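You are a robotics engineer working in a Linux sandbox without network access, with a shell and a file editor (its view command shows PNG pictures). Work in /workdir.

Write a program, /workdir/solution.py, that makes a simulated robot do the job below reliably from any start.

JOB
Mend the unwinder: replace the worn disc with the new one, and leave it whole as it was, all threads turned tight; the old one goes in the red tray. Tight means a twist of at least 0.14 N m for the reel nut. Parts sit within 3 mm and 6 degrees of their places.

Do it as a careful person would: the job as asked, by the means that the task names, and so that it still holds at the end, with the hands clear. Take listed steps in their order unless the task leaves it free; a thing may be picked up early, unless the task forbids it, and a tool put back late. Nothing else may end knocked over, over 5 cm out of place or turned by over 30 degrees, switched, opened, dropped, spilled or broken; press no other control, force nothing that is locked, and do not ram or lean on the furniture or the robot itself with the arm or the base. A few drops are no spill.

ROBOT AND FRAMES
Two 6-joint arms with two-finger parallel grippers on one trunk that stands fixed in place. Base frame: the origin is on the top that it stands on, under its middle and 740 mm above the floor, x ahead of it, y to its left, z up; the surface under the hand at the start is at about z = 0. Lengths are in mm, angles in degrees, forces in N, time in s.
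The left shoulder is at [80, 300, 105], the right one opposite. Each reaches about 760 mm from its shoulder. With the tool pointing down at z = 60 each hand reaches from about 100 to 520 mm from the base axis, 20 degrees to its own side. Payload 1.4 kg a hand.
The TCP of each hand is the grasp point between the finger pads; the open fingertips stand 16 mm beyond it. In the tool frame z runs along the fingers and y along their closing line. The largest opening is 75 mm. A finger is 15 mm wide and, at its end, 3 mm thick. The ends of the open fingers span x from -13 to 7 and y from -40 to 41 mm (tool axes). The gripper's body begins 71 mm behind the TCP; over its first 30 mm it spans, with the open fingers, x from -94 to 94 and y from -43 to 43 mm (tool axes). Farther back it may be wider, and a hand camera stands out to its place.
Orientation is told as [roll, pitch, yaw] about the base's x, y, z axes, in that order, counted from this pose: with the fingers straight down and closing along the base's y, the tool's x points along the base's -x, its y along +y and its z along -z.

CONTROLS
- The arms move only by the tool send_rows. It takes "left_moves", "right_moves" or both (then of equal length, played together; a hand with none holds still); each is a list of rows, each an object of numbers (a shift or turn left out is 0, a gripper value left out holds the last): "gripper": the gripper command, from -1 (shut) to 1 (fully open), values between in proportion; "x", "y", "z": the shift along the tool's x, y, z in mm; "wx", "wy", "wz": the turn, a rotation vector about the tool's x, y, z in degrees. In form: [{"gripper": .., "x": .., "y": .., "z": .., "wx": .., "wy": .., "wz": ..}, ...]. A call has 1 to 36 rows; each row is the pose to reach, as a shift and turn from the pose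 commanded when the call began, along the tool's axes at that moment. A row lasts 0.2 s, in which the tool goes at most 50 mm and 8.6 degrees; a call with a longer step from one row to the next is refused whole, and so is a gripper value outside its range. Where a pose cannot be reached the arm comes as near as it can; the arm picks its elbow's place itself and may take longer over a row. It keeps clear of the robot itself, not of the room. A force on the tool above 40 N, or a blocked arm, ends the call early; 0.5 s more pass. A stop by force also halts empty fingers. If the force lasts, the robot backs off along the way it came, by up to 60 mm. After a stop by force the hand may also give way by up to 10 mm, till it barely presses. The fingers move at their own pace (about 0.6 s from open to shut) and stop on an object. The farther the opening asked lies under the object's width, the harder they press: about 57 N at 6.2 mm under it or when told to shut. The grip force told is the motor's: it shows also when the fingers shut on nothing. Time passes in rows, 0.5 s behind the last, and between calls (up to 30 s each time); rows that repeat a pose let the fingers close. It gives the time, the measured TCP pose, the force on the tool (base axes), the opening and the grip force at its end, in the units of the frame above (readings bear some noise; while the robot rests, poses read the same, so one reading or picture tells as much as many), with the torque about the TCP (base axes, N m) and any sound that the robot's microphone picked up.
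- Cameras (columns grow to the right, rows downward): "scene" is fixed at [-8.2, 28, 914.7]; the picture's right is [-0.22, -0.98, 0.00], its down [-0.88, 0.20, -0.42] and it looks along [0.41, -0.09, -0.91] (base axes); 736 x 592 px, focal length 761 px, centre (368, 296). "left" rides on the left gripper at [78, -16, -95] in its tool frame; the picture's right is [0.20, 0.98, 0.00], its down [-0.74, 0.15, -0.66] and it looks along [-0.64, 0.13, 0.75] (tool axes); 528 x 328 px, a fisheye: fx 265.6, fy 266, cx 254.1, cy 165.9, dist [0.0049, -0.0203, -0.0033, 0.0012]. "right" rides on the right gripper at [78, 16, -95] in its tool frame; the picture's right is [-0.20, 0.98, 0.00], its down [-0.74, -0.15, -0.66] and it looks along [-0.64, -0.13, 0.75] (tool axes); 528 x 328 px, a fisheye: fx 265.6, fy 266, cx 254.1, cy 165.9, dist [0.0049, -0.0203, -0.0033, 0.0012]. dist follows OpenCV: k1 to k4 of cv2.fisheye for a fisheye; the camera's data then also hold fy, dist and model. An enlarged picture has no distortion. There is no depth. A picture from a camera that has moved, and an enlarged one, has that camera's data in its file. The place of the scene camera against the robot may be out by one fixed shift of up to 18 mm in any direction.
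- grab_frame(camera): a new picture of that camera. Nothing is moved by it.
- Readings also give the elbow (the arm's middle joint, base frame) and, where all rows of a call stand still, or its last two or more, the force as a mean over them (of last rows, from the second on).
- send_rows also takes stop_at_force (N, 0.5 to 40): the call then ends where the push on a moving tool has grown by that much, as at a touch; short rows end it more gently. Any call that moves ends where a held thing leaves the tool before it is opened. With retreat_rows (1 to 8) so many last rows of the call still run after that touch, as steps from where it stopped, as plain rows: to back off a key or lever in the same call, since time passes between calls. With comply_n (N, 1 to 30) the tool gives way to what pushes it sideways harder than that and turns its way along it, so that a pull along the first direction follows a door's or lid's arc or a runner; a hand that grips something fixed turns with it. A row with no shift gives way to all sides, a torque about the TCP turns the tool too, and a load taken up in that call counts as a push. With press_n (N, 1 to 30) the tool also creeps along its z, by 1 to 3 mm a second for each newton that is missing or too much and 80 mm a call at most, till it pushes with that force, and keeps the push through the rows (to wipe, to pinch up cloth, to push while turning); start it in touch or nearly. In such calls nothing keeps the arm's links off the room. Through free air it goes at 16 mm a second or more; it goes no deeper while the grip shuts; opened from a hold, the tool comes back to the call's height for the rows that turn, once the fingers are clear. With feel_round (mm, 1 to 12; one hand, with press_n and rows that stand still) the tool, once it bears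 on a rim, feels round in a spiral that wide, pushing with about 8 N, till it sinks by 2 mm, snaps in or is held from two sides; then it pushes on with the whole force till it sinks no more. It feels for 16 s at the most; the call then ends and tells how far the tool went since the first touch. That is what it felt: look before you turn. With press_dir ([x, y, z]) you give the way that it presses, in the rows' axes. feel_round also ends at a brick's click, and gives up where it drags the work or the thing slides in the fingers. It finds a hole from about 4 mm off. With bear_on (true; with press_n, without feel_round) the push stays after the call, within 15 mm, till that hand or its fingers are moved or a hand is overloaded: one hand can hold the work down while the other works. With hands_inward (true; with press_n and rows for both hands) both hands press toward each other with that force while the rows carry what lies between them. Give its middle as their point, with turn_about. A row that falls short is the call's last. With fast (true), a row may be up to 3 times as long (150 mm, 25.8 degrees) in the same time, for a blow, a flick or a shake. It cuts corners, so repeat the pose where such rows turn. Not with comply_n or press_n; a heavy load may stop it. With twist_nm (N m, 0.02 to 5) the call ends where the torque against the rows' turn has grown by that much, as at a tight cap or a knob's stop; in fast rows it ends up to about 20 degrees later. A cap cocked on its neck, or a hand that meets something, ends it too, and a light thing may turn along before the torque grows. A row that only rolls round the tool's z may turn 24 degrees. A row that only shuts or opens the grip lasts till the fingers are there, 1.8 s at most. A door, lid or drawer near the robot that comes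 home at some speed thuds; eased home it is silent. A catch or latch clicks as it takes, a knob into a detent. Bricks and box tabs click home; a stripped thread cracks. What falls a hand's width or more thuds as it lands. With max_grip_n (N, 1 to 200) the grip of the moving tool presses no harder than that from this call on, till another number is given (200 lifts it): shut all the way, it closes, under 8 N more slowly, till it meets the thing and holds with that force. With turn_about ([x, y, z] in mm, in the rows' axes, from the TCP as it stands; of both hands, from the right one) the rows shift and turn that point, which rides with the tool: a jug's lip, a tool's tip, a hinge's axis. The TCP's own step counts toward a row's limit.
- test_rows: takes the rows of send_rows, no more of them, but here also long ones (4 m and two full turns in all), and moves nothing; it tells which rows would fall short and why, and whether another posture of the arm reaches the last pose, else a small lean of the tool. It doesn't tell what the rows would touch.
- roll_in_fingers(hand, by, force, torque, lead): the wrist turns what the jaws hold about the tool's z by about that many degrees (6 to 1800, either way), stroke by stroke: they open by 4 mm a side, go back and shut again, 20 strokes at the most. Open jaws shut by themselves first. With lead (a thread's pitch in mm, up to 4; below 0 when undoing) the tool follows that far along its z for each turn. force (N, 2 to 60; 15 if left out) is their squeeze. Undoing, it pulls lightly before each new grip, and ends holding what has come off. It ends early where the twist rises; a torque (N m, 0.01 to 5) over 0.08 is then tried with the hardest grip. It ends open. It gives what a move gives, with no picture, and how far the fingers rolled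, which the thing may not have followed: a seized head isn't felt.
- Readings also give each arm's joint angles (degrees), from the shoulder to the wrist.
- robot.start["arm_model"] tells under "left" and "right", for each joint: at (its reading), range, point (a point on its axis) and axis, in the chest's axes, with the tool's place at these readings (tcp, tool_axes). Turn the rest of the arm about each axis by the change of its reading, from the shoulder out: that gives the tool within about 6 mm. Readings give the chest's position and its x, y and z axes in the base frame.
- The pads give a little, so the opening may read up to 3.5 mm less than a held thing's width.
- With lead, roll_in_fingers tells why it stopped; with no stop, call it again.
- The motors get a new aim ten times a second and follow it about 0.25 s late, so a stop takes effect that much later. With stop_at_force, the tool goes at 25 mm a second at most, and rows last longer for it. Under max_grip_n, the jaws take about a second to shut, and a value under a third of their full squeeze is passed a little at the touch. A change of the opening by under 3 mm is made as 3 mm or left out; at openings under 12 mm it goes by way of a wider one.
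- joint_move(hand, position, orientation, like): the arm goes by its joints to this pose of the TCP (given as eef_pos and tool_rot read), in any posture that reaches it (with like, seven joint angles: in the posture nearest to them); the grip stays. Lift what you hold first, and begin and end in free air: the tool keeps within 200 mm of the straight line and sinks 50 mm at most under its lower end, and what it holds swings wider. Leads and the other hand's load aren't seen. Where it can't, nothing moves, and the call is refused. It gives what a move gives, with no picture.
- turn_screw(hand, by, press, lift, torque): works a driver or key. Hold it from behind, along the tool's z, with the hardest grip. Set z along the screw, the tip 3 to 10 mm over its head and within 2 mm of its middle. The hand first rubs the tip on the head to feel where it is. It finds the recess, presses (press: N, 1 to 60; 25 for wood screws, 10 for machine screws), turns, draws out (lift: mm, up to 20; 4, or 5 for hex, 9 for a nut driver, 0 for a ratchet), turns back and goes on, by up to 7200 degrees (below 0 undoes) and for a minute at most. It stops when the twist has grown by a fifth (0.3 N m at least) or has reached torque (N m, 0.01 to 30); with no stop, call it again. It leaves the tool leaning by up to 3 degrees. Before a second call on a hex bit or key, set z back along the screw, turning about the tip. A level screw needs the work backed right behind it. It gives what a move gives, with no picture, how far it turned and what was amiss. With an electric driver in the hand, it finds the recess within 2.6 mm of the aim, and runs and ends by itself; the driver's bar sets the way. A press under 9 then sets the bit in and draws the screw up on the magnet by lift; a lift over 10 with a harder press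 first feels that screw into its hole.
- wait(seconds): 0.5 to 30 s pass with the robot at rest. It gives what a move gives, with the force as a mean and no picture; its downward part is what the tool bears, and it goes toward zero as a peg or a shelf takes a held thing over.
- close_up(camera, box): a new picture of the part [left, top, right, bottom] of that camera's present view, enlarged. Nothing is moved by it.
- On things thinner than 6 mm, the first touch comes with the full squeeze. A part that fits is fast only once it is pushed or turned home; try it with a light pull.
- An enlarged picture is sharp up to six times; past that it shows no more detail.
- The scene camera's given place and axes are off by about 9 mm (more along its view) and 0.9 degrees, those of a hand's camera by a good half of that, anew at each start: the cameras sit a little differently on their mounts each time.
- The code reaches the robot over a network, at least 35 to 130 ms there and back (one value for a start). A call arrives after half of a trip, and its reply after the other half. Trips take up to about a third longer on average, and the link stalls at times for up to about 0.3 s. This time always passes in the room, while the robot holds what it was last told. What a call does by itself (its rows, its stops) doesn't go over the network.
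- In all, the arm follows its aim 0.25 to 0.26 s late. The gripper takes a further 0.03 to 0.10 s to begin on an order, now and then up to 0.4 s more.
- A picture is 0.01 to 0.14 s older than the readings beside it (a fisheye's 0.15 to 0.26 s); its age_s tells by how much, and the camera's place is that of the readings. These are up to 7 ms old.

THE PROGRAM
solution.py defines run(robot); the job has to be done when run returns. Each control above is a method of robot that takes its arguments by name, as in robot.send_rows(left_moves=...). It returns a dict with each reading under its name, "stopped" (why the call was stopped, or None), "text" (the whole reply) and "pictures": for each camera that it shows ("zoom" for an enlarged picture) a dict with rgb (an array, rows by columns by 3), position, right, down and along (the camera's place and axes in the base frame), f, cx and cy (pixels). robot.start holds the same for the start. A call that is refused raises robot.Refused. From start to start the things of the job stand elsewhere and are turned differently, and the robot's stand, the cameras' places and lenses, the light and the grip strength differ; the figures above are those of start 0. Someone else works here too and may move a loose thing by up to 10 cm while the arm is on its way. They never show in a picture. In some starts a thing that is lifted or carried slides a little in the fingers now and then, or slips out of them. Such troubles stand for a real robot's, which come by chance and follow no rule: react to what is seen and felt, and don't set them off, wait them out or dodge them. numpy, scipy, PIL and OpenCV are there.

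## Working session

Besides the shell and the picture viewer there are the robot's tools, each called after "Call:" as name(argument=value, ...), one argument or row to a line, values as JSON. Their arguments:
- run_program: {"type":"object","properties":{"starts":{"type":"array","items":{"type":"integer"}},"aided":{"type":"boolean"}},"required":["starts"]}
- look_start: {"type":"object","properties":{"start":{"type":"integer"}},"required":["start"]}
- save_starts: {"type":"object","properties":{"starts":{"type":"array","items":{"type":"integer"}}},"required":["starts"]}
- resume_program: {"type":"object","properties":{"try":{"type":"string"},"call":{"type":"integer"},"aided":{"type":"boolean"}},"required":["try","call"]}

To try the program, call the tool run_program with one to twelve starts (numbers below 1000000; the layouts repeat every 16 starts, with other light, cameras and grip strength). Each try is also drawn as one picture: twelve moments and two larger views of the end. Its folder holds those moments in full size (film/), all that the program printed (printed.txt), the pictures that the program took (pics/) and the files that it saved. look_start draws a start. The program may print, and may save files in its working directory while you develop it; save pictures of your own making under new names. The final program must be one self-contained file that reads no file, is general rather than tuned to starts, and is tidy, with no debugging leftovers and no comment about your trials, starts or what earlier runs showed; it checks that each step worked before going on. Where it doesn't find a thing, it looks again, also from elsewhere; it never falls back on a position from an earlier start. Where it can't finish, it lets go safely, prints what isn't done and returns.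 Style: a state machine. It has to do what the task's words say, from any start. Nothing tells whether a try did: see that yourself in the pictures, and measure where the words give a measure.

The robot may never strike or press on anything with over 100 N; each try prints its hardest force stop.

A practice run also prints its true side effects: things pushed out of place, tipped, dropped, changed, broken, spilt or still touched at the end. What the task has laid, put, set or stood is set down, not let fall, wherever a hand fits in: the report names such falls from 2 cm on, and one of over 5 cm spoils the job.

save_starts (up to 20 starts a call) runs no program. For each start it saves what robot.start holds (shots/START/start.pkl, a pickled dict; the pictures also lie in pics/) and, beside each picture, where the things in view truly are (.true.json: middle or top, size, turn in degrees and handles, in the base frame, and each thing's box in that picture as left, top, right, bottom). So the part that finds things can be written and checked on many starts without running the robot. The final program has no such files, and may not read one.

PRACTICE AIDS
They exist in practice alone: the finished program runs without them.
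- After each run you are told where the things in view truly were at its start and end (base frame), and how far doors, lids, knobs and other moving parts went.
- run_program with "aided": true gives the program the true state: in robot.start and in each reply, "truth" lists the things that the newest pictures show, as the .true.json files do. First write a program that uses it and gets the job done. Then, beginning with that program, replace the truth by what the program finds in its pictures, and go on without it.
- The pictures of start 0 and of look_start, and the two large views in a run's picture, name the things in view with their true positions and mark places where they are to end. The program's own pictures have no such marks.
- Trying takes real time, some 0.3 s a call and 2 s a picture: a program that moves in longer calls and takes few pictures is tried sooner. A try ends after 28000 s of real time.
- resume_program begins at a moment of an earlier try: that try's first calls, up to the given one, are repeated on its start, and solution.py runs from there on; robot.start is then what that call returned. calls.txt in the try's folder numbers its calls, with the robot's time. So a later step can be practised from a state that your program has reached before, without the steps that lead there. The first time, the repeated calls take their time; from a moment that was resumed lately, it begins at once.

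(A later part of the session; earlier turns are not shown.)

```bash
cd /workdir && cat src/30_parts.py src/40_arm.py
```

```text
# ---------------------------------------------------------------- the things

@dataclass(eq=False)
class Part:
    """A part that goes on the spindle. Heights count from its underside."""
    name: str
    shape: Shape
    seat: float  # its height over the table in the whole unwinder
    hold: float  # where the fingertips take it
    width: float  # how wide it is there
    lean: float = 20.0  # upright, the hand could not lift it off the spindle

    @property
    def radius(self):
        return max(radius for radius, _, _ in self.shape.drums)

    @property
    def height(self):
        return max(high for _, _, high in self.shape.drums)


def oblong(a, b, z, cue, half):
    corners = [(a, b, z), (-a, b, z), (-a, -b, z), (a, -b, z)]
    return [Line(corners[i - 1], corners[i], cue, half) for i in range(4)]


DISC = Shape([Ring(27.9, 9, ANY), Ring(27.9, 0, ANY, NEAR), Ring(5.5, 9, ANY),
              Flank(27.9, 0, 9, ANY)], [(27.9, 0, 9)], 5, 33)
DISC_LEAN = 40.0  # so that the spindle's tip passes in front of the palm
WORN_DISC = Part("worn disc", DISC, 30.0, 1.5, 54.0, DISC_LEAN)
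NEW_DISC = Part("new disc", DISC, 30.0, 2.8, 54.0, DISC_LEAN)
CARRIER = Part("reel hub", Shape(
    [Ring(27.9, 9, ANY), Ring(27.9, 0, ANY, NEAR), Ring(10.45, 31, ANY), Ring(5.5, 31, -LIGHTER),
     Flank(12, 11, 27, ANY)],
    [(27.9, 0, 9), (12, 9, 27), (10.45, 27, 31)], 15, 36), 39.0, 14.0, 22.7)
REEL = Part("reel", Shape(
    [Ring(52, 30.8, BLUER, FAR), Ring(49.2, 30.8, -BLUER), Ring(22.5, 30.8, BLUER),
     Ring(51.9, 0, BLUER, NEAR), Ring(12.8, 44.3, -LIGHTER)],
    [(51.8, 0, 2), (52, 28.8, 30.8), (21, 2, 44.3)], 25, 60), 47.7, 34.5, 41.0)
BUSH = Part("centring bush", Shape(
    [Ring(18.95, 19.4, ANY), Ring(5.5, 19.4, ANY), Ring(18.95, 9.4, ANY, NEAR),
     Flank(18.95, 10, 19, ANY)],
    [(11, 0, 9.4), (18.95, 9.4, 19.4)], 14, 25), 82.9, 12.0, 36.2)
NUT = Part("reel nut", Shape(
    [Ring(5.74, 18, -REDDER), Ring(4.13, 18, -LIGHTER), Ring(14.6, 18, REDDER, FAR),
     Ring(16, 5.5, REDDER, NEAR), Flank(16, 5.5, 17, REDDER)],
    [(10, 0, 5.5), (14.6, 5.5, 18)], 12, 22), 103.0, 5.0, 30.0)
WORN_STACK = [WORN_DISC, CARRIER, REEL, BUSH, NUT]
MENDED_STACK = [NEW_DISC, CARRIER, REEL, BUSH, NUT]

SPINDLE_TIP = 118.5
PITCH = 1.25
BARE_UNWINDER = Shape(
    oblong(75, 65, 16, BLUER, FAR)
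    + [Ring(18.7, 29.7, ANY), Ring(21.6, 16, -LIGHTER, NEAR), Flank(4.96, 34, 99, ANY),
       Flank(3.88, 104, 116, ANY), Ring(2.95, SPINDLE_TIP, ANY)],
    [(18.7, 16, 29.7), (4.96, 30, 101), (3.88, 101, 116.5)], 70, 85, 180)
TRAY = Shape(oblong(65, 65, 29, REDDER, FAR) + oblong(59, 59, 2, REDDER, NEAR), [], 15, 90, 90)
TRAY_FLOOR = 4.0
BOARD_TOP = 16.0


def unwinder(stack):
    """The shape of the unwinder with these parts on its spindle."""
    edges = [edge.raised(part.seat) for part in stack for edge in part.shape.edges]
    drums = [(radius, low + part.seat, high + part.seat)
             for part in stack for radius, low, high in part.shape.drums]
    return BARE_UNWINDER._replace(edges=BARE_UNWINDER.edges + edges,
                                  drums=BARE_UNWINDER.drums + drums)


# ---------------------------------------------------------------- the robot

JOINTS = [0, 1, 3, 4, 5, 6]  # the readings' third joint does not exist on this arm
WIDEST = 75.0
HIGH = 142.0  # what is carried this high passes over the unwinder
FINGER = np.array([[7, 0, 16], [7, 3, 16], [-6, 0, 16], [-6, 3, 16], [7, 8, -10], [-25, 8, -10],
                   [-25, 0, -10], [7, 0, -10], [8, 0, -70], [8, 32, -70], [-85, 0, -70],
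                   [-85, 32, -70]], float)
FINGER_APEX = np.array([6.0, 1.2, 15.5])
GRIP_SPOT = np.array([3.0, 0.0, 16.0])  # between the fingertips' ends
TIPS = Pose(GRIP_SPOT, np.eye(3))


class Chain:
    """The arm's kinematics, as its motors see them."""

    def __init__(self, model, chest):
        self.home = np.array(model["at"])[JOINTS]
        self.range = np.array(model["range"])[JOINTS]
        self.points = chest.at(np.array(model["point"])[JOINTS])
        self.axes = unit(np.array(model["axis"])[JOINTS]) @ chest.R.T
        self.skews = np.array([np.cross(np.eye(3), axis) for axis in self.axes])
        axes = Rotation.from_matrix(np.array(model["tool_axes"]).T).as_matrix()
        self.tool = chest @ Pose(np.array(model["tcp"]), axes)

    def forward(self, q):
        """The tool's pose, and its Jacobian per radian."""
        p, R = np.zeros(3), np.eye(3)
        axes, points = [], []
        for axis, point, skew, a in zip(self.axes, self.points, self.skews,
                                        np.radians(q - self.home)):
            axes.append(R @ axis)
            points.append(R @ point + p)
            R = R @ (np.eye(3) + np.sin(a) * skew + (1 - np.cos(a)) * skew @ skew)
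            p = points[-1] - R @ point
        tool = Pose(p, R) @ self.tool
        return tool, np.c_[np.cross(axes, tool.p - np.array(points)), axes].T

    def pose(self, q):
        return self.forward(q)[0]

    def solve(self, goal, seed):
        q = np.array(seed, float)
        weight = np.repeat([1.0, 200.0], 3)
        for _ in range(50):
            tool, jacobian = self.forward(q)
            error = np.r_[goal.p - tool.p, np.radians(turn_vector(goal.R @ tool.R.T))] * weight
            if length(error) < 0.03:
                return q
            jacobian *= weight[:, None]
            step = np.degrees(np.linalg.solve(jacobian.T @ jacobian + 9 * np.eye(6),
                                              jacobian.T @ error))
            q += step * min(1.0, 20 / np.abs(step).max())
        raise Trouble("a pose is out of the arm's reach")

    def margin(self, q):
        return float(np.min(np.r_[q - self.range[:, 0], self.range[:, 1] - q]))


class Arm:
    """One arm with its hand camera. Poses are true ones, as far as the arm is calibrated."""

    SHAKE = np.array([1.0, 1.0, -1.0, 1.0, 1.0, 1.0])  # joint signs that hardly move the tool

    def __init__(self, robot, side, model, reply):
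        self.robot, self.side = robot, side
        chest = Pose(np.array(reply["chest position"]), np.array(reply["chest axes"]).T)
        self.chain = Chain(model, chest)
        self.foot = self.chain.points[0] * FLAT
        self.zeros = np.zeros(6)  # how far each joint truly stands from its reading
        self.sag = np.zeros(6)  # where each joint settles against its command
        self.stickiness = np.ones(6)
        self.mount_error = Pose(np.zeros(3), np.eye(3))
        self.lens = self.mount = None
        self.station = None  # where this arm has found the unwinder
        self.held = self.in_hand = None  # the part in its fingers, and its pose in the tool
        self.at_rest = False
        self.q = self.chain.home
        self.read(reply)
        self.command = self.q.copy()
        self.goal = self.pose

    # -- readings and kinematics

    def read(self, reply):
        turned = Rotation.from_euler("xyz", reply[self.side + "_tool_rot"], degrees=True)
        told = Pose(np.array(reply[self.side + "_eef_pos"]), turned.as_matrix() @ TOOL_DOWN)
        self.q = self.chain.solve(told, np.array(reply[self.side + "_joint angles"])[JOINTS])
        self.opening = reply[self.side + "_opening"]
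        self.squeeze = reply[self.side + "_finger_force"]
        self.force = np.array(reply[self.side + "_wrist_force"])
        self.moment = np.array(reply[self.side + "_moment"])

    @property
    def pose(self):
        return self.chain.pose(self.q + self.zeros)

    def joints(self, pose, seed=None):
        seed = self.command if seed is None else seed
        return self.chain.solve(pose, seed + self.zeros) - self.zeros

    def reaches(self, pose, margin=3.0):
        try:
            return self.chain.margin(self.joints(pose, self.chain.home)) >= margin
        except Trouble:
            return False

    def over(self, point, lean, yaw=0.0):
        """The pose with the fingertips' ends at that point, leaning away from the arm's foot."""
        R = turn(UP * (bearing(point - self.foot) + yaw)) @ turn([0, -lean, 0]) @ TOOL_DOWN
        return Pose(point - R @ GRIP_SPOT, R)

    def aloft(self, point, lean=20.0):
        """A pose at carrying height over that point, leaning more if it has to."""
        point = point * FLAT + UP * (HIGH + (self.held.hold if self.held else 0))
        for more in np.arange(0, 41, 5):
            if self.reaches(self.over(point, lean + more)):
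                return self.over(point, lean + more)
        raise Trouble(f"the {self.side} arm does not reach that far")

    def lookout(self, inward):
        """A pose near the arm's foot from which its camera overlooks the table."""
        return self.aloft(self.foot + 210 * heading(-inward * np.sign(self.foot[1])), 0.0)

    def presenting(self, place, yaw):
        """The pose that brings the held part to that place."""
        R = self.over(place.p, self.held.lean, yaw).R
        R = swing(R @ self.in_hand.axis, place.axis) @ R
        return Pose(place.p - R @ self.in_hand.p, R)

    def dead_band(self, pose):
        """How far each joint's command may stray before friction lets the joint follow."""
        shoulder = max(0.6, 0.0032 * length((pose.p - self.foot) * FLAT) - 0.1)
        return np.array([0.5, shoulder, 0.85, 0.75, 0.85, 0.7]) * self.stickiness

    # -- motion

    def rows(self, path):
        origin = self.chain.pose(self.command).inverse()
        steps = [origin @ self.chain.pose(q) for q in path]
        return [dict(zip(("x", "y", "z", "wx", "wy", "wz"),
                         np.r_[step.p, turn_vector(step.R)].tolist())) for step in steps]

    def play(self, path, opening=None, **options):
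        """Send one row for each set of joint angles."""
        for begin in range(0, len(path), 36):
            chunk = path[begin:begin + 36]
            rows = self.rows(chunk)
            if opening is not None:
                rows[0]["gripper"] = float(np.clip(2 * opening / WIDEST - 1, -1, 1))
            reply = self.robot.send_rows(**{self.side + "_moves": rows}, **options)
            self.read(reply)
            self.command = chunk[-1]
            self.at_rest = False
            if reply["stopped"]:
                self.command, self.goal = self.q, self.pose
                raise Trouble(f"the {self.side} arm was stopped: {reply['stopped']}")

    def resync(self, q):
        """Command these joint angles outright, so that later rows start from a known pose."""
        pose = self.chain.pose(q)
        angles = Rotation.from_matrix(pose.R @ TOOL_DOWN).as_euler("xyz", degrees=True)
        self.read(self.robot.joint_move(hand=self.side, position=pose.p.tolist(),
                                        orientation=angles.tolist(),
                                        like=np.insert(q, 2, 0.0).tolist()))
        self.command = q.copy()
        self.goal = self.chain.pose(q + self.zeros)

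    def line(self, goals, stride, twist):
        """Joint angles that take the fingertips through the goals, in arcs round the foot."""
        path, q, start = [], self.command, self.goal @ TIPS
        low, high = self.chain.range.T
        for end in (goal @ TIPS for goal in goals):
            sweep = wrap(bearing(end.p - self.foot) - bearing(start.p - self.foot))
            unswept = end.turned(turn(-UP * sweep), self.foot)
            n = int(np.ceil(max(length(end.p - start.p) / stride,
                                length(turn_vector(end.R @ start.R.T)) / twist, 1)))
            for share in np.arange(1, n + 1) / n:
                tips = start.toward(unswept, share).turned(turn(UP * sweep * share), self.foot)
                q = self.joints(tips @ TIPS.inverse(), q)
                if self.chain.margin(q) < -4:
                    raise Trouble(f"the {self.side} arm cannot go that way")
                path.append(np.clip(q - self.sag, low + 1.5, high - 1.5))
            start = end
        return path

    def can_go(self, *goals):
        """Whether the way through the goals is in reach and clear of the robot itself."""
        if not all(self.reaches(goal) for goal in goals):
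            return False
        try:
            path = self.line(goals, 50, 20)[-36:]
        except Trouble:
            return False
        reply = self.robot.test_rows(**{self.side + "_moves": self.rows(path)})
        return "fall short" not in reply["text"]

    def travel(self, *goals, opening=None, stride=30.0, twist=7.5):
        """Go through the goals; the tool may come to rest some mm off."""
        path = self.line(goals, stride, twist)
        self.goal = goals[-1]
        self.play(path, opening, fast=True)

    def ease(self, *goals, opening=None, stride=4.0, twist=3.0, tail=6):
        """Go through the goals precisely: a tremor just wider than the joints' dead band
        keeps them from sticking, and dies away at the end."""
        path = self.line(goals, stride, twist)
        path += path[-1:] * (len(path) % 2)
        self.goal = goals[-1]
        extra = [0.25] * len(path) + list(np.repeat(np.linspace(0.25, -0.25, tail), 2))
        path += path[-1:] * (2 * tail)
        band = self.dead_band(self.goal)
        shaken = [q + self.SHAKE * (band + e) * (-1) ** (i // 2)
                  for i, (q, e) in enumerate(zip(path, extra))]
        self.play(shaken + path[-1:], opening, fast=True)

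    def settle(self, *goals, within=0.8, **options):
        """Ease to a pose in free air, and learn how the arm sags there."""
        self.ease(*goals, **options)
        for _ in range(3):
            miss = self.pose.p - self.goal.p
            self.sag = np.clip(self.sag + 0.6 * (self.q - self.command - self.sag), -1.5, 1.5)
            if length(miss * [1, 1, 0.6]) <= within:
                return
            self.ease(self.goal)

    def grip(self, opening, force=200):
        self.play([self.command], opening, max_grip_n=force)

    def let_go(self, opening):
        """Stop pushing, then open the fingers."""
        self.goal = self.pose
        self.travel(self.goal)
        self.grip(opening)
        self.held = None

    def feel_friction(self):
        """Measure the joints' dead bands by moving to and fro in free air."""
        middle, lags = self.command, []
        for sign, n in ((1, 5), (-1, 10), (1, 10)):
            self.play(list(np.linspace(self.command, middle + sign * 2.2 * self.SHAKE, n + 1)[1:]))
            lags.append(self.q - self.command)
        felt = (lags[1] - lags[2]) / 2 * self.SHAKE / self.dead_band(self.goal)
        self.stickiness = np.clip(self.stickiness * (0.25 + 0.75 * felt), 0.6, 1.8)

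    # -- the hand camera

    def rest(self):
        """Pictures lag behind the readings, so the arm has to stand still for them."""
        while not self.at_rest:
            before = self.q
            self.read(self.robot.wait(seconds=0.5))
            self.at_rest = np.abs(self.q - before).max() < 0.2

    def learn_mount(self):
        self.rest()
        self.lens = View(self.robot.grab_frame(camera=self.side)["pictures"][self.side])
        self.mount = self.chain.pose(self.q).inverse() @ self.lens.camera

    def frame(self):
        self.rest()
        return self.develop(self.robot.grab_frame(camera=self.side)["pictures"][self.side])

    def look(self, point, radius):
        """An enlarged picture of what lies within radius of that point."""
        self.rest()
        self.lens.camera = self.pose @ self.mount_error @ self.mount
        distance = length(point - self.lens.camera.p)
        half = np.clip(self.lens.f[0] * np.arctan2(radius, distance), 40, self.lens.size.min() / 2)
        centre = np.clip(self.lens.project(point), half, self.lens.size - half)
        box = np.r_[centre - half, centre + half].round().astype(int).tolist()
        return self.develop(self.robot.close_up(camera=self.side, box=box)["pictures"]["zoom"])

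    def develop(self, picture):
        """A view with the camera's true pose and with the fingers masked."""
        view = View(picture)
        self.q = self.chain.solve(view.camera @ self.mount.inverse(), self.q)
        view.tool = self.pose
        view.camera = view.tool @ self.mount_error @ self.mount
        for sign in (-1, 1):
            corners = view.project(view.tool.at((FINGER + [0, self.opening / 2, 0]) * [1, sign, 1]))
            for piece in (corners[:8], corners[4:]):
                hull = cv2.convexHull(np.clip(piece, -9999, 9999).astype(np.int32))
                cv2.fillConvexPoly(view.fingers, hull, 1)
        rim = 2 * int(1.0 * view.scale(view.tool.p)) + 3
        view.fingers = cv2.dilate(view.fingers, np.ones((rim, rim), np.uint8))
        return view

    def fingertip_rays(self):
        """Each fingertip's place in the tool's frame, with the ray on which it is seen."""
        view = self.look(self.pose.at(GRIP_SPOT), 60)
        shade = view.smooth.max(2)
        grid = np.dstack(np.meshgrid(*map(np.arange, view.size)))
        rays = []
        for sign in (-1, 1):
            apex = (FINGER_APEX + [0, self.opening / 2, 0]) * [1, sign, 1]
            pixel, root = view.project(view.tool.at([apex, apex + [-3, 3 * sign, -27]]))
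            ahead = unit(pixel - root)
            aside, scale = ahead[::-1] * [1, -1], view.scale(view.tool.at(apex))
            along, across = (grid - pixel) @ ahead / scale, (grid - pixel) @ aside / scale
            window = (np.abs(across) < 17) & (along < 12) & (along > -25)
            dark = np.percentile(shade[window & (along < -15)], 12)
            light = np.percentile(shade[window & (along > -5)], 60)
            mask = (window & (shade < dark + 0.45 * (light - dark))).astype(np.uint8)
            mask = cv2.morphologyEx(mask, cv2.MORPH_OPEN, round_brush(2))
            count, labels, stats, _ = cv2.connectedComponentsWithStats(mask)
            if count > 1:
                finger = labels == 1 + stats[1:, cv2.CC_STAT_AREA].argmax()
                end = np.sort(along[finger])[-4:].mean()
                side = np.average(across, weights=finger * np.clip(along - end + 1.2, 0, 0.5))
                ray = view.ray(pixel + scale * (ahead * end + aside * side))
                rays.append((apex, ray @ view.tool.R))
        return rays

    def calibrate_camera(self):
        """Find where the camera sits on the hand from where it sees the fingertips."""
        def across(ray):
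            return np.eye(3) - np.outer(ray, ray)

        def meeting(some):
            return np.linalg.solve(sum(across(ray) for _, ray in some),
                                   sum(across(ray) @ apex for apex, ray in some))

        def through(place):
            return [(apex, ray) for apex, ray in rays if length(across(ray) @ (apex - place)) < 0.3
                    and length(place - self.mount.p) < 30]

        def support(some):
            sides = np.unique([round(apex[1] / 2) for apex, _ in some])
            return min(sum(sides < 0), sum(sides > 0)), len(some)

        rays = []
        for inward in (35, 5, 60, -20, 20, -45):
            self.travel(self.lookout(inward).moved(UP * 15))
            for opening in (40, 52, 64, WIDEST):
                self.grip(opening)
                rays += self.fingertip_rays()
            agreeing = max((through(meeting([a, b])) for a in rays for b in rays
                            if a[0][1] < 0 < b[0][1]), key=support, default=[])
            if support(agreeing) >= (3, 7):
                self.mount_error = Pose(meeting(agreeing) - self.mount.p, np.eye(3))
                return
        raise Trouble(f"the {self.side} hand's camera does not see the fingertips")

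    def calibrate_joints(self, records, guess):
        """Fit the joints' zeros to sightings (joint angles, pose in the tool's frame) of the
        unwinder, which stands level near the guess. Gives what is left of the camera's error."""
        mark = UP * 110

        def stand(x):
            return Pose(guess.p * FLAT + [x[6], x[7], 0], turn(UP * x[8]) @ guess.R)

        def skew(x):
            return Pose(x[12:15], np.eye(3)).turned(turn(x[9:12]), GRIP_SPOT)

        def misses(x):
            out = [x / np.repeat([2.0, 20.0, 3.0, 0.4, 0.3], [6, 2, 1, 3, 3])]
            for q, relative in records:
                seen = self.chain.pose(q + x[:6]) @ skew(x) @ relative
                out.append((seen.at(mark) - stand(x).at(mark)) / 0.5)
                out.append(turn_vector(seen.R @ stand(x).R.T) / [0.12, 0.12, 0.5])
            return np.concatenate(out)

        x = least_squares(misses, np.zeros(15), loss="soft_l1", f_scale=3).x
        self.zeros = x[:6]
        self.goal = self.chain.pose(self.command + self.sag + self.zeros)
        self.station = stand(x)
        return skew(x)


class SceneCamera:
    def __init__(self, robot):
        self.robot = robot
        self.lens = None

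    def frame(self):
        self.lens = View(self.robot.grab_frame(camera="scene")["pictures"]["scene"])
        return self.lens

    def look(self, point, radius):
        half = max(self.lens.scale(point) * radius, 45)
        centre = np.clip(self.lens.project(point), half, self.lens.size - half)
        box = np.r_[centre - half, centre + half].round().astype(int).tolist()
        return View(self.robot.close_up(camera="scene", box=box)["pictures"]["zoom"])
```

```bash
cd /workdir && cat src/50_bench.py
```

```text
# ---------------------------------------------------------------- what is where

SURE = 0.55  # the quality from which a sight is believed
REST = -30.0  # an idle arm waits turned outward
# Balls (tool frame, radius) that stand for the fingers, their carriages and the camera.
HAND = np.array([[0, -38, 10, 8], [0, 38, 10, 8], [-8, -46, -22, 18], [-8, 46, -22, 18],
                 [0, -58, -65, 15], [0, 58, -65, 15], [-85, -58, -65, 15], [-85, 58, -65, 15],
                 [78, -16, -95, 26], [78, 16, -95, 26]], float)


def colour_round(view, pose, radius, z):
    spots = pose.at([radius * heading(a) + z * UP for a in range(0, 360, 20)])
    return np.median(view.colours(view.project(spots)[None])[0], axis=0) + 5


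def is_cork(view, pose):
    red, green, blue = colour_round(view, pose, 16, 9)
    return 1.1 < red / green < 2.3 and red / blue > 1.75 and green / blue > 1.25


def is_red(view, pose):
    red, green, _ = colour_round(view, pose, 42, TRAY_FLOOR)
    return red / green > 2


def seen_bare(view, points, near):
    """Which points of a grid on the table show its own hue; most of the near ones do."""
    pixels = view.project(points)
    seen = view.inside(pixels) & (view.camera.local(points)[..., 2] > 0)
    seen[seen] = view.fingers[pixels[seen, 1].astype(int), pixels[seen, 0].astype(int)] == 0
    log = np.log(view.colours(pixels) + 1)
    hue = (log[..., [0, 2]] - log[..., [1]]) * [1.6, 1]
    alike = seen & (np.linalg.norm(hue - np.median(hue[seen & near], axis=0), axis=2) < 0.13)
    alike = cv2.medianBlur(alike.astype(np.uint8), 3)
    _, patches = cv2.connectedComponents(cv2.morphologyEx(alike, cv2.MORPH_OPEN, round_brush(2)))
    return np.isin(patches, patches[near]) & (patches > 0)


class Bench:
    """The robot's cameras and arms, and what they have found out about the table."""

    def __init__(self, robot):
        self.scene = SceneCamera(robot)
        self.arms = [Arm(robot, side, robot.start["arm_model"][side], robot.start)
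                     for side in ("left", "right")]
        self.active = None  # the arm that is out over the table
        self.stack = list(WORN_STACK)  # the parts on the spindle, from below
        self.loose = {}  # where the other parts lie
        self.tray = self.board = None

    def use(self, arm):
        """Send the other arm out of the way."""
        if self.active not in (None, arm):
            self.active.travel(self.active.lookout(REST))
        self.active = arm
        return arm

    def nearest_arm(self, point):
        return min(self.arms, key=lambda arm: abs(apart(point, arm.foot) - 295))

    # -- seeing

    def sight(self, arm, shape, guess, play, tilt, others=(), any_turn=False):
        """Where the hand camera finds a shape near the guess, or None."""
        view = arm.look(guess.at(UP * shape.middle), shape.extent + play)
        if arm.held and shape is not arm.held.shape:
            others = [*others, (arm.held.shape, view.tool @ arm.in_hand)]
        sight = locate(view, shape, guess, play, tilt, others, any_turn)
        return sight.pose if sight.quality >= SURE else None

    def sight_from_above(self, arm, shape, guess, play):
        """Like sight, after going to where the camera looks down on the guess."""
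        reach = np.clip(apart(guess.p, arm.foot) - 55, 175, 420)
        self.use(arm).travel(arm.aloft(arm.foot + reach * unit((guess.p - arm.foot) * FLAT), 0))
        return self.sight(arm, shape, guess, play, 1.5, any_turn=True)

    def viewpoints(self, arms):
        if arms[0].station is None:
            yield self.scene
        for arm in arms:
            for inward in (20, 55, -15):
                self.use(arm).travel(arm.lookout(inward))
                yield arm
            yield self.scene

    def search(self, name, shape, heights, arms, genuine=lambda view, pose: True):
        """Look for a shape all over the table, from one place after the other."""
        postures = [pose for z in heights for pose in shape.turns(upright(UP * z))]
        for eye in self.viewpoints(arms):
            for guess in scan(eye.frame(), shape, postures):
                view = eye.look(guess.at(UP * shape.middle), shape.extent + 15)
                sight = locate(view, shape, guess, 10, 2)
                if sight.quality >= SURE and genuine(view, sight.pose):
                    place = view.on_level(view.project(sight.pose.p), guess.p[2])
                    return upright(place, bearing(sight.pose.R[:, 0]))
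        raise Trouble(f"the {name} is not to be seen")

    def find_unwinder(self, arms):
        return self.search("unwinder", unwinder(self.stack), [0], arms)

    def find_tray(self, arms):
        self.tray = self.search("red tray", TRAY, [0], arms, is_red)

    def find_part(self, part, arms):
        def genuine(view, pose):
            taken = any(apart(pose.p, place.p) < 20
                        for other, place in self.loose.items() if other is not part)
            return not taken and (part.shape is not DISC
                                  or is_cork(view, pose) == (part is NEW_DISC))

        self.loose[part] = self.search(part.name, part.shape, [0, BOARD_TOP], arms, genuine)

    def visit_unwinder(self, arm):
        """Bring the hand over the unwinder and see where exactly it stands."""
        shape = unwinder(self.stack)
        for _ in range(3):
            before = arm.station
            self.use(arm).travel(arm.aloft(before.p, 15))
            pose = (self.sight(arm, shape, before, 8, 1)
                    or self.sight(arm, shape, before, 35, 1, any_turn=True))
            arm.station = pose or self.find_unwinder([arm])
            if pose and apart(pose.p, before.p) < 8:
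                return
        raise Trouble("the unwinder is not where it was seen")

    def sight_unwinder(self, arm):
        pose = self.sight(arm, unwinder(self.stack), arm.station, 5, 0.6)
        if pose is None:
            raise Trouble("the unwinder is not where it was seen")
        arm.station = pose

    def sight_on_spindle(self, arm, part, height):
        below = unwinder([other for other in self.stack if other is not part])
        guess = arm.station @ upright(UP * height)
        pose = self.sight(arm, part.shape, guess, 8, 2, [(below, arm.station)])
        if pose is None or apart(pose.p, guess.p) > 4:
            raise Trouble(f"the {part.name} is not to be seen on the spindle")
        return pose

    def check_hold(self, arm):
        """Make sure that the part is still in the fingers, and see how it sits there."""
        part, guess = arm.held, arm.pose @ arm.in_hand
        if abs(arm.opening - part.width) > 5:
            raise Trouble(f"the {part.name} is not in the fingers")
        pose = self.sight(arm, part.shape, guess, 6, 8)
        if pose is None:
            raise Trouble(f"the {part.name} is not to be seen in the fingers")
        arm.in_hand = arm.pose.inverse() @ pose

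    # -- room

    def obstacles(self, arm, but=None):
        """What stands on the table, as (middle, radius, height)."""
        things = [(arm.station.p, 99, 18), (arm.station.p, 90, 66), (arm.station.p, 52, 122),
                  (self.tray.p, 88, 30), (self.board, 78, 22)]
        things += [(place.p, part.radius, place.p[2] + part.height)
                   for part, place in self.loose.items()]
        return [thing for thing in things if but is None or apart(thing[0], but) > 25]

    @staticmethod
    def hand_room(pose, obstacles):
        balls = pose.at(HAND[:, :3])
        gaps = [np.hypot(np.maximum(apart(balls, middle) - radius, 0),
                         np.maximum(balls[:, 2] - height, 0)) - HAND[:, 3]
                for middle, radius, height in obstacles]
        return float(np.min(gaps, initial=100))

    def free_yaw(self, arm, point, part):
        """How to turn the hand so that it can hold the part at that point and above it."""
        low, high = point + UP * part.hold, point * FLAT + UP * (HIGH + part.hold)
        obstacles = self.obstacles(arm, but=point)
        for yaw in sorted((0, 20, -20, 40, -40, 55, -55, 70, -70), key=lambda yaw: -min(
                self.hand_room(arm.over(low, part.lean, yaw), obstacles), 8)):
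            nearer = unit((arm.foot - point) * FLAT) * 8
            if arm.can_go(arm.aloft(point), arm.over(high, part.lean, yaw),
                          arm.over(low + nearer, part.lean, yaw)):
                return yaw
        raise Trouble(f"the {arm.side} hand cannot hold the {part.name} there")

    def open_table(self, arm):
        """Points of the table, each with its distance from anything unknown."""
        step = 5
        points = np.dstack(np.meshgrid(np.arange(0, 600, step), np.arange(-700, 700, step)))
        points = points @ np.eye(3)[:2]
        known = apart(points, arm.foot) < 215
        for middle, radius, _ in self.obstacles(arm):
            known |= apart(points, middle) < radius + 20
        for inward in (60, 25, -10):
            self.use(arm).travel(arm.lookout(inward))
            known |= seen_bare(arm.frame(), points, apart(points, arm.foot) < 330)
        known = cv2.medianBlur(known.astype(np.uint8), 7)
        return points, step * cv2.distanceTransform(known, cv2.DIST_L2, 5)

    def parking_spots(self, arm, parts):
        """A free spot of the table for each of these parts."""
        points, room = (a[::3, ::3] for a in self.open_table(arm))
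        reach = apart(points, arm.foot)
        handy = (reach > 232) & (reach < 455) & (points[..., 0] > 130)
        obstacles, spots = self.obstacles(arm), {}
        for part in sorted(parts, key=lambda part: -part.radius):
            scored = []
            for point, free in zip(points[handy], room[handy]):
                gap = min(apart(point, middle) - radius for middle, radius, _ in obstacles)
                gap = min(gap - part.radius - 15, free - 75, self.hand_room(
                    arm.over(point + UP * part.hold, part.lean), obstacles))
                if gap > -5:
                    detour = apart(point, arm.station.p) + abs(apart(point, arm.foot) - 310)
                    scored.append((min(gap, 15) - 0.04 * detour, point))
            for point in best_of(scored, 12):
                if arm.can_go(arm.aloft(point), arm.over(point + UP * part.hold, part.lean)):
                    spots[part] = point
                    obstacles.append((point, part.radius, part.height))
                    break
            else:
                raise Trouble(f"there is no free spot for the {part.name}")
        return spots

    # -- calibration

    def calibrate(self, arm, guess):
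        """Learn the arm's true joint angles by looking at the unwinder from several sides."""
        shape, records = unwinder(self.stack), []
        toward = -np.sign(arm.foot[1]) * bearing(guess.p - arm.foot)
        self.use(arm).travel(arm.lookout(toward).moved(UP * 15))
        arm.station = guess
        for stance in (None, (160, 20, 0), (138, 15, 35), (138, 20, -35), (135, 36, 0)):
            if stance:
                arm.ease(self.facing(arm, *stance), stride=15, twist=7, tail=3)
            play, tilt = {0: (55, 5), 1: (20, 2)}.get(len(records), (8, 2))
            pose = self.sight(arm, shape, arm.station, play, tilt, any_turn=not records)
            if pose:
                records.append((arm.q, arm.pose.inverse() @ pose))
                skew = arm.calibrate_joints(records, upright(guess.p, bearing(pose.R[:, 0])))
                if len(records) == 2:
                    arm.feel_friction()
            elif stance and not records:
                break
        if len(records) < 4:
            arm.station = None
            raise Trouble(f"the {arm.side} hand's camera does not find the unwinder")
        arm.mount_error = skew @ arm.mount_error

    @staticmethod
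    def facing(arm, height, lean, yaw):
        """A pose over the unwinder, drawn back as far as the arm's reach demands."""
        pose = arm.over(arm.station.p + UP * height, lean, yaw)
        for back in np.arange(0, 260, 15):
            drawn = pose.moved(unit(arm.foot - arm.station.p) * back)
            if arm.reaches(drawn, 5):
                return drawn
        raise Trouble(f"the {arm.side} arm does not reach the unwinder")
```

```bash
cd /workdir && cat src/60_hands.py src/70_job.py
```

```text
# ---------------------------------------------------------------- handling the parts

def grasp(bench, arm, part, place, yaw):
    arm.settle(arm.over(place.at(UP * part.hold), part.lean, yaw), within=1.3, stride=6, tail=5)
    in_hand = arm.pose.inverse() @ place
    arm.grip(0)
    if abs(arm.opening - part.width) > 5:
        raise Trouble(f"the fingers missed the {part.name}")
    arm.held, arm.in_hand = part, Pose(in_hand.p * [1, 0, 1], in_hand.R)
    bench.check_hold(arm)


def take_off(bench, arm, part, height):
    """Draw the topmost part off the spindle."""
    bench.visit_unwinder(arm)
    point = arm.station.at(UP * height)
    yaw = bench.free_yaw(arm, point, part)
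    arm.travel(arm.over(arm.station.at(UP * HIGH), part.lean, yaw), opening=WIDEST)
    arm.ease(arm.over(point + UP * (part.hold + 22), part.lean, yaw), stride=12, tail=3)
    grasp(bench, arm, part, bench.sight_on_spindle(arm, part, height), yaw)
    bench.stack.remove(part)
    arm.ease(arm.presenting(arm.station @ upright(UP * (SPINDLE_TIP + 15)), yaw), stride=5, tail=1)


def pick_up(bench, arm, part):
    """Take a part from where it lies; if it has been moved, look for it."""
    for _ in range(4):
        if part not in bench.loose:
            bench.find_part(part, [arm])
        place = bench.sight_from_above(arm, part.shape, bench.loose.pop(part), 40)
        if place is None:
            continue
        bench.loose[part] = place
        yaw = bench.free_yaw(arm, place.p, part)
        hover = arm.over(place.p + UP * (part.height + 12), part.lean, yaw)
        arm.travel(arm.aloft(place.p), hover.moved(UP * 35), opening=WIDEST)
        arm.ease(hover, stride=8, tail=3)
        place = bench.sight(arm, part.shape, place, 10, 1.5)
        if place:
            grasp(bench, arm, part, place, yaw)
            del bench.loose[part]
            arm.ease(arm.goal.moved(UP * 16), tail=0)
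        rise(arm)
        if arm.held:
            return
    raise Trouble(f"the {part.name} is not where it was seen")


def rise(arm):
    """Go straight up to carrying height."""
    tips = arm.goal.at(GRIP_SPOT)
    top = arm.aloft(tips)
    lift = max(top.at(GRIP_SPOT)[2] - tips[2], 0)
    while lift > 0 and not arm.reaches(arm.goal.moved(UP * lift), 0):
        lift -= 10
    arm.travel(arm.goal.moved(UP * max(lift, 0)), top, stride=20)


def set_down(bench, arm, point):
    """Lower the held part until it rests on that point, let go and look at it."""
    part = arm.held
    yaw = bench.free_yaw(arm, point, part)
    arm.travel(arm.aloft(point))
    arm.travel(arm.presenting(upright(point + UP * 45), yaw), stride=20)
    bench.check_hold(arm)
    arm.ease(arm.presenting(upright(point + UP * 12), yaw), stride=6, tail=2)
    arm.ease(arm.presenting(upright(point), yaw), stride=2, tail=3)
    for _ in range(5):
        before = arm.pose.p[2]
        arm.ease(arm.goal.moved(-UP * 4), stride=2, tail=2)
        if before - arm.pose.p[2] < 1.5:
            break
    else:
        raise Trouble(f"the {part.name} finds nothing to rest on")
    bench.loose[part] = arm.pose @ arm.in_hand
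    arm.let_go(part.width + 16)
    arm.ease(arm.goal.moved(UP * 35), stride=6, tail=1)
    bench.loose[part] = bench.sight(arm, part.shape, bench.loose[part], 8, 3) or bench.loose[part]
    rise(arm)


def put_on(bench, arm, rest):
    """Thread the held part onto the spindle and lower it until it rests at that height."""
    part = arm.held

    def at(height):
        return arm.presenting(arm.station @ upright(UP * height), yaw)

    def reached():
        return arm.station.local(arm.pose.at(arm.in_hand.p))[2]

    bench.visit_unwinder(arm)
    yaw = bench.free_yaw(arm, arm.station.at(UP * rest), part)
    bench.check_hold(arm)
    arm.travel(at(HIGH))
    arm.settle(at(SPINDLE_TIP + 15), within=2.5, tail=4)
    bench.check_hold(arm)
    bench.sight_unwinder(arm)
    arm.settle(at(SPINDLE_TIP + 3.5), within=0.7)
    for height in [*np.arange(SPINDLE_TIP - 11, rest, -16), rest - 5]:
        arm.ease(at(height), stride=2 if height > 100 else 3, tail=2)
        for width in (1.5, 3.0, 5.0, None):
            if reached() < max(height + 6, rest + 3):
                break
            if width is None:
                raise Trouble(f"the {part.name} does not go down the spindle")
            feel_round(arm, at(max(height, reached() - 7)), width)
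            arm.ease(at(height), tail=2)
    arm.let_go(min(part.width + 20, WIDEST))
    bench.stack.append(part)
    arm.ease(arm.goal.moved(UP * 24), stride=6, tail=1)
    seen = arm.station.inverse() @ bench.sight_on_spindle(arm, part, rest)
    rise(arm)
    if abs(seen.p[2] - rest) > 3 or angle_between(seen.axis, UP) > 6:
        raise Trouble(f"the {part.name} does not sit in its place")


def feel_round(arm, pose, width):
    """Rub the held part round in a growing spiral, so that its hole finds the spindle."""
    shares = np.linspace(0.3, 1, 30)
    arm.ease(*[pose.moved(width * share * heading(1050 * share)) for share in shares], tail=0)


# ---------------------------------------------------------------- the nut

class NutTurner:
    """Turns the nut stroke by stroke, and sees how high it stands on the spindle."""

    def __init__(self, bench, arm, height):
        self.bench, self.arm, self.height = bench, arm, height
        bench.visit_unwinder(arm)
        self.lean, self.sweep = self.widest_stroke()
        arm.ease(self.pose(0, 18), opening=WIDEST, stride=8, tail=3)
        bench.sight_unwinder(arm)
        self.measure()

    def pose(self, yaw, above=0.0):
        point = self.arm.station.at(UP * (self.height + NUT.hold + above))
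        return self.arm.over(point, self.lean, yaw)

    def widest_stroke(self):
        top = self.arm.station.at(UP * (SPINDLE_TIP + NUT.hold))
        for sweep in (100, 85, 70, 55, 40):
            for lean in (10, 15, 20, 28):
                if self.arm.can_go(*[self.arm.over(top, lean, sweep * k) for k in (0, 1, 0, -1)]):
                    return lean, sweep
        raise Trouble("the hand has no room to turn the nut")

    def measure(self):
        pose = self.bench.sight_on_spindle(self.arm, NUT, self.height)
        self.height = self.arm.station.local(pose.p)[2]

    def take_hold(self, yaw):
        self.arm.travel(self.pose(0, 2), self.pose(yaw, 2), opening=NUT.width + 26, twist=20)
        self.arm.settle(self.pose(yaw), within=2.5, tail=3)
        self.arm.grip(0)
        if abs(self.arm.opening - NUT.width) > 3.5:
            raise Trouble("the fingers missed the nut")

    def stroke(self, way):
        """One whole stroke: way is 1 to undo the nut and -1 to do it up."""
        self.take_hold(-way * self.sweep)
        lead = way * PITCH * self.sweep / 180
        push = 0 if way > 0 else -3
        self.arm.travel(self.pose(0, push + lead / 2), self.pose(way * self.sweep, push + lead),
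                        twist=11)
        self.height += lead

    def is_free(self):
        """Try the gripped nut with a light pull."""
        goal = self.arm.goal
        self.arm.ease(goal.moved(UP * 5), tail=2)
        pulled = self.arm.pose.p[2]
        self.arm.ease(goal.moved(-UP * 2), tail=2)
        return pulled - self.arm.pose.p[2] > 2.5

    def release(self):
        self.arm.let_go(NUT.width + 26)


# ---------------------------------------------------------------- the job

class Job:
    """The state machine. A state is a step with the part that it deals with; each step
    goes by what the bench knows, so it can be entered again after a trouble."""

    TRIES = 4

    def __init__(self, robot):
        self.robot = robot
        self.bench = Bench(robot)
        self.main = None  # the arm that takes the unwinder apart and puts it together
        self.spots = {}
        self.nut_height = NUT.seat
        self.states = [(self.wake, None), (self.calibrate, None), (self.survey, None),
                       (self.unscrew, NUT)]
        self.states += [(self.park, part) for part in (NUT, BUSH, REEL, CARRIER)]
        self.states += [(self.discard, WORN_DISC)]
        self.states += [(self.fit, part) for part in MENDED_STACK]
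        self.states += [(self.tighten, NUT)]

    def run(self):
        failures = 0
        while self.states and failures < self.TRIES:
            step, part = self.states[0]
            try:
                if failures:
                    self.recover()
                step(part)
                self.states.pop(0)
                failures = 0
            except (Trouble, self.robot.Refused) as trouble:
                print(f"Trouble: {trouble}")
                failures += 1

    def recover(self):
        raise SystemExit

    def wake(self, _):
        for arm in self.bench.arms:
            arm.learn_mount()
            arm.resync(arm.q)
            rise(arm)
            arm.calibrate_camera()
            arm.travel(arm.lookout(REST).moved(UP * 15))

    def calibrate(self, _):
        bench = self.bench
        guess = bench.find_unwinder(bench.arms)
        self.main = bench.nearest_arm(guess.p)
        for arm in sorted(bench.arms, key=lambda arm: arm is self.main):
            if arm.station is None:
                bench.calibrate(arm, guess)

    def survey(self, _):
        bench = self.bench
        bench.find_tray(bench.arms[::-1])
        bench.find_part(NEW_DISC, bench.arms)
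        bench.board = bench.loose[NEW_DISC].p
        self.spots = bench.parking_spots(self.main, WORN_STACK[1:])

    def unscrew(self, _):
        turner = NutTurner(self.bench, self.main, self.nut_height)
        while turner.height < SPINDLE_TIP:
            turner.stroke(1)
            self.nut_height = turner.height
            free = turner.height > NUT.seat + 5.5 and turner.is_free()
            turner.release()
            if free:
                self.main.travel(turner.pose(0, 2), turner.pose(0, 18), twist=20)
                turner.measure()
                self.nut_height = turner.height
                return
        raise Trouble("the nut does not come off")

    def park(self, part):
        arm = self.main
        if part in self.bench.stack:
            take_off(self.bench, arm, part, self.nut_height if part is NUT else part.seat)
        if arm.held:
            set_down(self.bench, arm, self.spots[part])

    def discard(self, part):
        bench = self.bench
        arm = bench.nearest_arm(bench.tray.p)
        if part in bench.stack:
            take_off(bench, arm, part, part.seat)
        elif not arm.held:
            pick_up(bench, arm, part)
        for _ in range(3):
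            tray = bench.sight_from_above(arm, TRAY, bench.tray, 40)
            if tray:
                bench.tray = tray
                set_down(bench, arm, tray.p * FLAT + UP * TRAY_FLOOR)
                return
            bench.find_tray([arm])
        raise Trouble("the red tray is not where it was seen")

    def fit(self, part):
        bench = self.bench
        arm = self.main
        if part is NEW_DISC:
            arm = min(bench.arms, key=lambda arm: apart(arm.foot, bench.loose[part].p))
        pick_up(bench, arm, part)
        put_on(bench, arm, self.nut_height if part is NUT else part.seat)

    def tighten(self, _):
        turner = NutTurner(self.bench, self.main, self.nut_height)
        for _ in range(20):
            if turner.height < NUT.seat + 1.5:
                break
            turner.stroke(-1)
            turner.release()
            self.main.travel(turner.pose(0, 2), twist=20)
            self.bench.sight_unwinder(self.main)
            turner.measure()
            self.nut_height = turner.height


def run(robot):
    Job(robot).run()
```

```bash
cd /workdir && cat b.sh st.sh sm.sh lg.sh dev/main.py dev/debug.py dev/state.py dev/stop.py dev/pic.py | cut -c1-220 | head -300; ls runs | tail -20
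```

```text
#!/bin/sh
# b.sh [dev files...]: builds solution.py from src (+ debug hooks and dev files if any are given)
cd /workdir; if [ $# -gt 0 ]; then cat src/*.py dev/debug.py "$@" > solution.py; else cat src/*.py > solution.py; fi; python3 -m py_compile solution.py
#!/bin/sh
# st.sh run call: embeds that checkpoint in dev/state.py
cd /workdir; echo "STATE_CALL=$2;STATE='$(base64 -w0 runs/$1/state_$2.pkl)'" > dev/state.py
#!/bin/sh
for r in /workdir/runs/$1*; do echo "== $(basename $r): $(grep STATE $r/log.txt | tail -1) | $(tail -1 $r/log.txt | cut -c1-100)"; grep -E "PRINT|TEXT|REFUSED|Error" $r/log.txt | cut -c1-220 | head -${2:-6}; done
#!/bin/sh
# lg.sh run regex: filtered log
grep -E "$2" /workdir/runs/$1/log.txt | sed -E 's/<run<run|<run<<module>|<run//; s/ +/ /g; s/\[ /[/g' | cut -c1-${3:-170}
def print(*a): log('PRINT',*a);builtins.print(*a)
def _framed(s,v,*a,**k): keep(kind='view',side=getattr(s,'side','scene'),tag=_who(),view=packview(v),truth=_n[2])
_wrap(Arm,'frame',_framed);_wrap(SceneCamera,'frame',_framed);_wrap(SceneCamera,'look',_framed)
_wrap(Arm,'calibrate_joints',lambda s,r,*a:log('  cal',s.zeros,s.station.p,r.p,turn_vector(r.R)))
_wrap(Arm,'calibrate_camera',lambda s,r:log('  cam',r,s.mount_error.p))
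_wrap(Arm,'feel_friction',lambda s,r:log('  stick',s.stickiness*10))
_wrap(Bench,'search',lambda s,r,n,*a:(log('FOUND',n,r.p,round(bearing(r.R[:,0]))),tell(n+' base' if n=='unwinder' else n)))
_wrap(Bench,'free_yaw',lambda s,r,*a:log('  yaw',r))
_wrap(Bench,'parking_spots',lambda s,r,*a:log('SPOTS',{k.name:v[:2] for k,v in r.items()}))
_wrap(Bench,'open_table',lambda s,r,*a:cv2.imwrite('bare.png',np.clip(r[1]*2+60*(r[1]>0),0,255).astype(np.uint8).T[::-1,::-1]))
_wrap(Bench,'check_hold',lambda s,r,A:log('  HOLD',A.held.name,A.in_hand.local(GRIP_SPOT),'lean',round(np.degrees(np.arctan2(-A.in_hand.axis[0],-A.in_hand.axis[2])),1),'roll',round(57.3*A.in_hand.axis[1],1),'tool',A.in_h
_wrap(NutTurner,'measure',lambda s,r:(log('NUT',round(s.height,2),s.lean,s.sweep),tell('nut')))
_wrap(NutTurner,'is_free',lambda s,r:log('FREE',r,round(s.height,2)))
import functools
def _state(name):
    f=getattr(Job,name)
    @functools.wraps(f)
    def g(s,*a):
        checkpoint(s);log('STATE',name,getattr(a[0],'name','') if a else '',f'real {time.time()-_t0:.0f}')
        try: return f(s,*a)
        except Exception: log(traceback.format_exc(limit=-3));raise
    setattr(Job,name,g)
_t0=time.time()
for _k in 'wake calibrate survey unscrew park discard fit tighten inspect recover'.split():
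    if hasattr(Job,_k): _state(_k)
def run(robot):
    robot=Spy(robot);job=restore(robot) if 'STATE' in globals() else Job(robot)
    if 'STOP_AFTER' in globals(): job.states=job.states[:STOP_AFTER]
    try: job.run()
    except SystemExit: pass
    checkpoint(job);log('END',f'real {time.time()-_t0:.0f}')
# ---- development hooks
import builtins, pickle, time, sys, traceback
np.set_printoptions(precision=1,suppress=True,linewidth=190)
_f=open('log.txt','w');_pk=open('log.pkl','wb');_n=[0,0.,None]
def log(*a): builtins.print(f'[{_n[0]} {_n[1]:.0f}s]',*a,file=_f,flush=True)
def keep(**k): pickle.dump(dict(call=_n[0],**k),_pk);_pk.flush()
def packview(v):
    d={k:x for k,x in v.__dict__.items() if k not in('smooth','rgb','fingers','slope_maps','camera','tool')}
    d['png']=cv2.imencode('.png',v.rgb)[1];d['fpng']=cv2.imencode('.png',v.fingers)[1];d['camera']=tuple(v.camera);d['tool']=None if v.tool is None else tuple(v.tool)
    return d
_known=('head pan','time_s','left_','right_','chest','left joints','right joints')
class Spy:
    def __init__(s,r): s._r=r;s.start=r.start;s.Refused=r.Refused
    def __getattr__(s,n):
        f=getattr(s._r,n)
        def g(**k):
            try: r=f(**k)
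            except s.Refused as e: log('REFUSED',n,e);raise
            _n[0]+=1;_n[1]=r.get('time_s',_n[1]);s.last=r
            if r.get('truth') and r.get('pictures'): _n[2]={t['name']:t for t in r['truth'] if 'centre' in t}
            if n not in('close_up','grab_frame','test_rows'):
                x=[l for l in r['text'].split('\n') if not l.startswith(_known)]
                if x or r['stopped']: log('  TEXT',n,x,r['stopped'])
            return r
        return g
def _wrap(cls,name,after):
    f=getattr(cls,name)
    def g(s,*a,**k):
        r=f(s,*a,**k);after(s,r,*a,**k);return r
    setattr(cls,name,g)
def _who(): return '<'.join([f.name for f in traceback.extract_stack()[::-1] if f.name not in('g','_who','<lambda>','_played','_looked','locate','<listcomp>')][:3])
def _played(s,r,*a,**k): log(' ',s.side[0],_who(),'p',s.pose.p,'miss',s.pose.p-s.goal.p,turn_vector(s.pose.R@s.goal.R.T),'dq',s.q-s.command,'F',s.force,'Mz',s.moment[2],'w',s.opening,s.squeeze)
def _looked(s,v,*a,**k): keep(kind='view',side=s.side,tag=_who(),view=packview(v),q=s.q,w=s.opening,truth=_n[2])
_wrap(Arm,'play',_played);_wrap(Arm,'look',_looked)
_locate=locate
def locate(view,shape,guess,play,tilt,others=(),any_turn=False):
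    s=_locate(view,shape,guess,play,tilt,others,any_turn);m=UP*shape.middle
    o=Outline(view,shape,s.pose,others);ok=np.zeros(0,bool)
    if len(o.points): e,w=o.search(1.5);ok=(w>0)&(np.abs(e)<1.2)
    log('  see',_who(),f'q={s.quality:.2f} n={len(ok)}','at',s.pose.p,'off',s.pose.at(m)-guess.at(m),turn_vector(s.pose.R@guess.R.T))
    keep(kind='fit',pose=tuple(s.pose),guess=tuple(guess),q=s.quality,uv=o.pixels,ok=ok,middle=shape.middle,play=play,tilt=tilt);return s
def scene_zoom(robot,p,radius=100,tag='scene'):
    if not hasattr(scene_zoom,'v'): scene_zoom.v=View(robot.grab_frame(camera='scene')['pictures']['scene'])
    V=scene_zoom.v;u=V.project(p);h=V.scale(p)*radius
    v=View(robot.close_up(camera='scene',box=np.clip(np.r_[u-h,u+h],0,np.r_[V.size,V.size]).astype(int).tolist())['pictures']['zoom']);keep(kind='view',side='scene',tag=tag,view=packview(v),truth=_n[2]);return v
def tell(*names):
    for n,t in (_n[2] or {}).items():
        if any(k in n for k in names): log('  TRUE',n,t['centre'],t.get('size'),'yaw',t.get('yaw'),'tilt',t.get('tilt'),t.get('foot_top_z'))
import io,base64
class _P(pickle.Pickler):
    def persistent_id(s,o):
        if isinstance(o,Spy): return 'ROBOT'
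        if isinstance(o,type) and o.__module__==Pose.__module__: return o.__name__
        if type(o).__name__=='Part':
            for k,v in globals().items():
                if v is o and k.isupper(): return k
    def reducer_override(s,o):
        if isinstance(o,View): return object.__new__,(View,),{k:v for k,v in o.__dict__.items() if k not in('smooth','rgb','fingers','slope_maps')}
        return NotImplemented
def checkpoint(obj):
    with open(f'state_{_n[0]}.pkl','wb') as f: _P(f).dump(obj)
def restore(robot):
    class U(pickle.Unpickler):
        def persistent_load(s,k): return robot if k=='ROBOT' else globals()[k]
    _n[0]=STATE_CALL;return U(io.BytesIO(base64.b64decode(STATE))).load()
STATE_CALL=188;STATE='gASV/gwAAAAAAACMA0FybZRRKYGUfZQojAVyb2JvdJSMBVJPQk9UlFGMBHNpZGWUjAVyaWdodJSMBWNoYWlulIwFQ2hhaW6UUSmBlH2UKIwEaG9tZZSMFm51bXB5Ll9jb3JlLm11bHRpYXJyYXmUjAxfcmVjb25zdHJ1Y3SUk5SMBW51bXB5lIwHbmRhcnJheZSTlE
STOP_AFTER=3
"""pic.py size cols run:calls ...  (call 'last' = last view; suffix r = raw)"""
exec(open('/workdir/dev/ba.py').read())
it=[]
for a in sys.argv[3:]:
    r,cs=a.split(':');L=load(r)
    for c in cs.split(','):
        raw=c.endswith('r');c=c.rstrip('r');e=L[int(c)] if c[0]=='-' else [e for e in L if e['call']==int(c)][0]
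        v=unpack(e);im=br(v.rgb)
        if not raw:
            for f in e['fits']: dots(im,f['uv'],f['ok'])
        it.append((f"{r[-8:]} {e['call']} {e['tag'][:30]}",im))
sheet(it,int(sys.argv[2]),int(sys.argv[1]))
006_start13
007_start3
008_start3
009_start3
010_start3
011_start0
012_start0
013_start14
013_start5
013_start8
014_start10
014_start14
014_start3
014_start5
015_start10
015_start12
015_start14
015_start3
015_start5
015_start7
```

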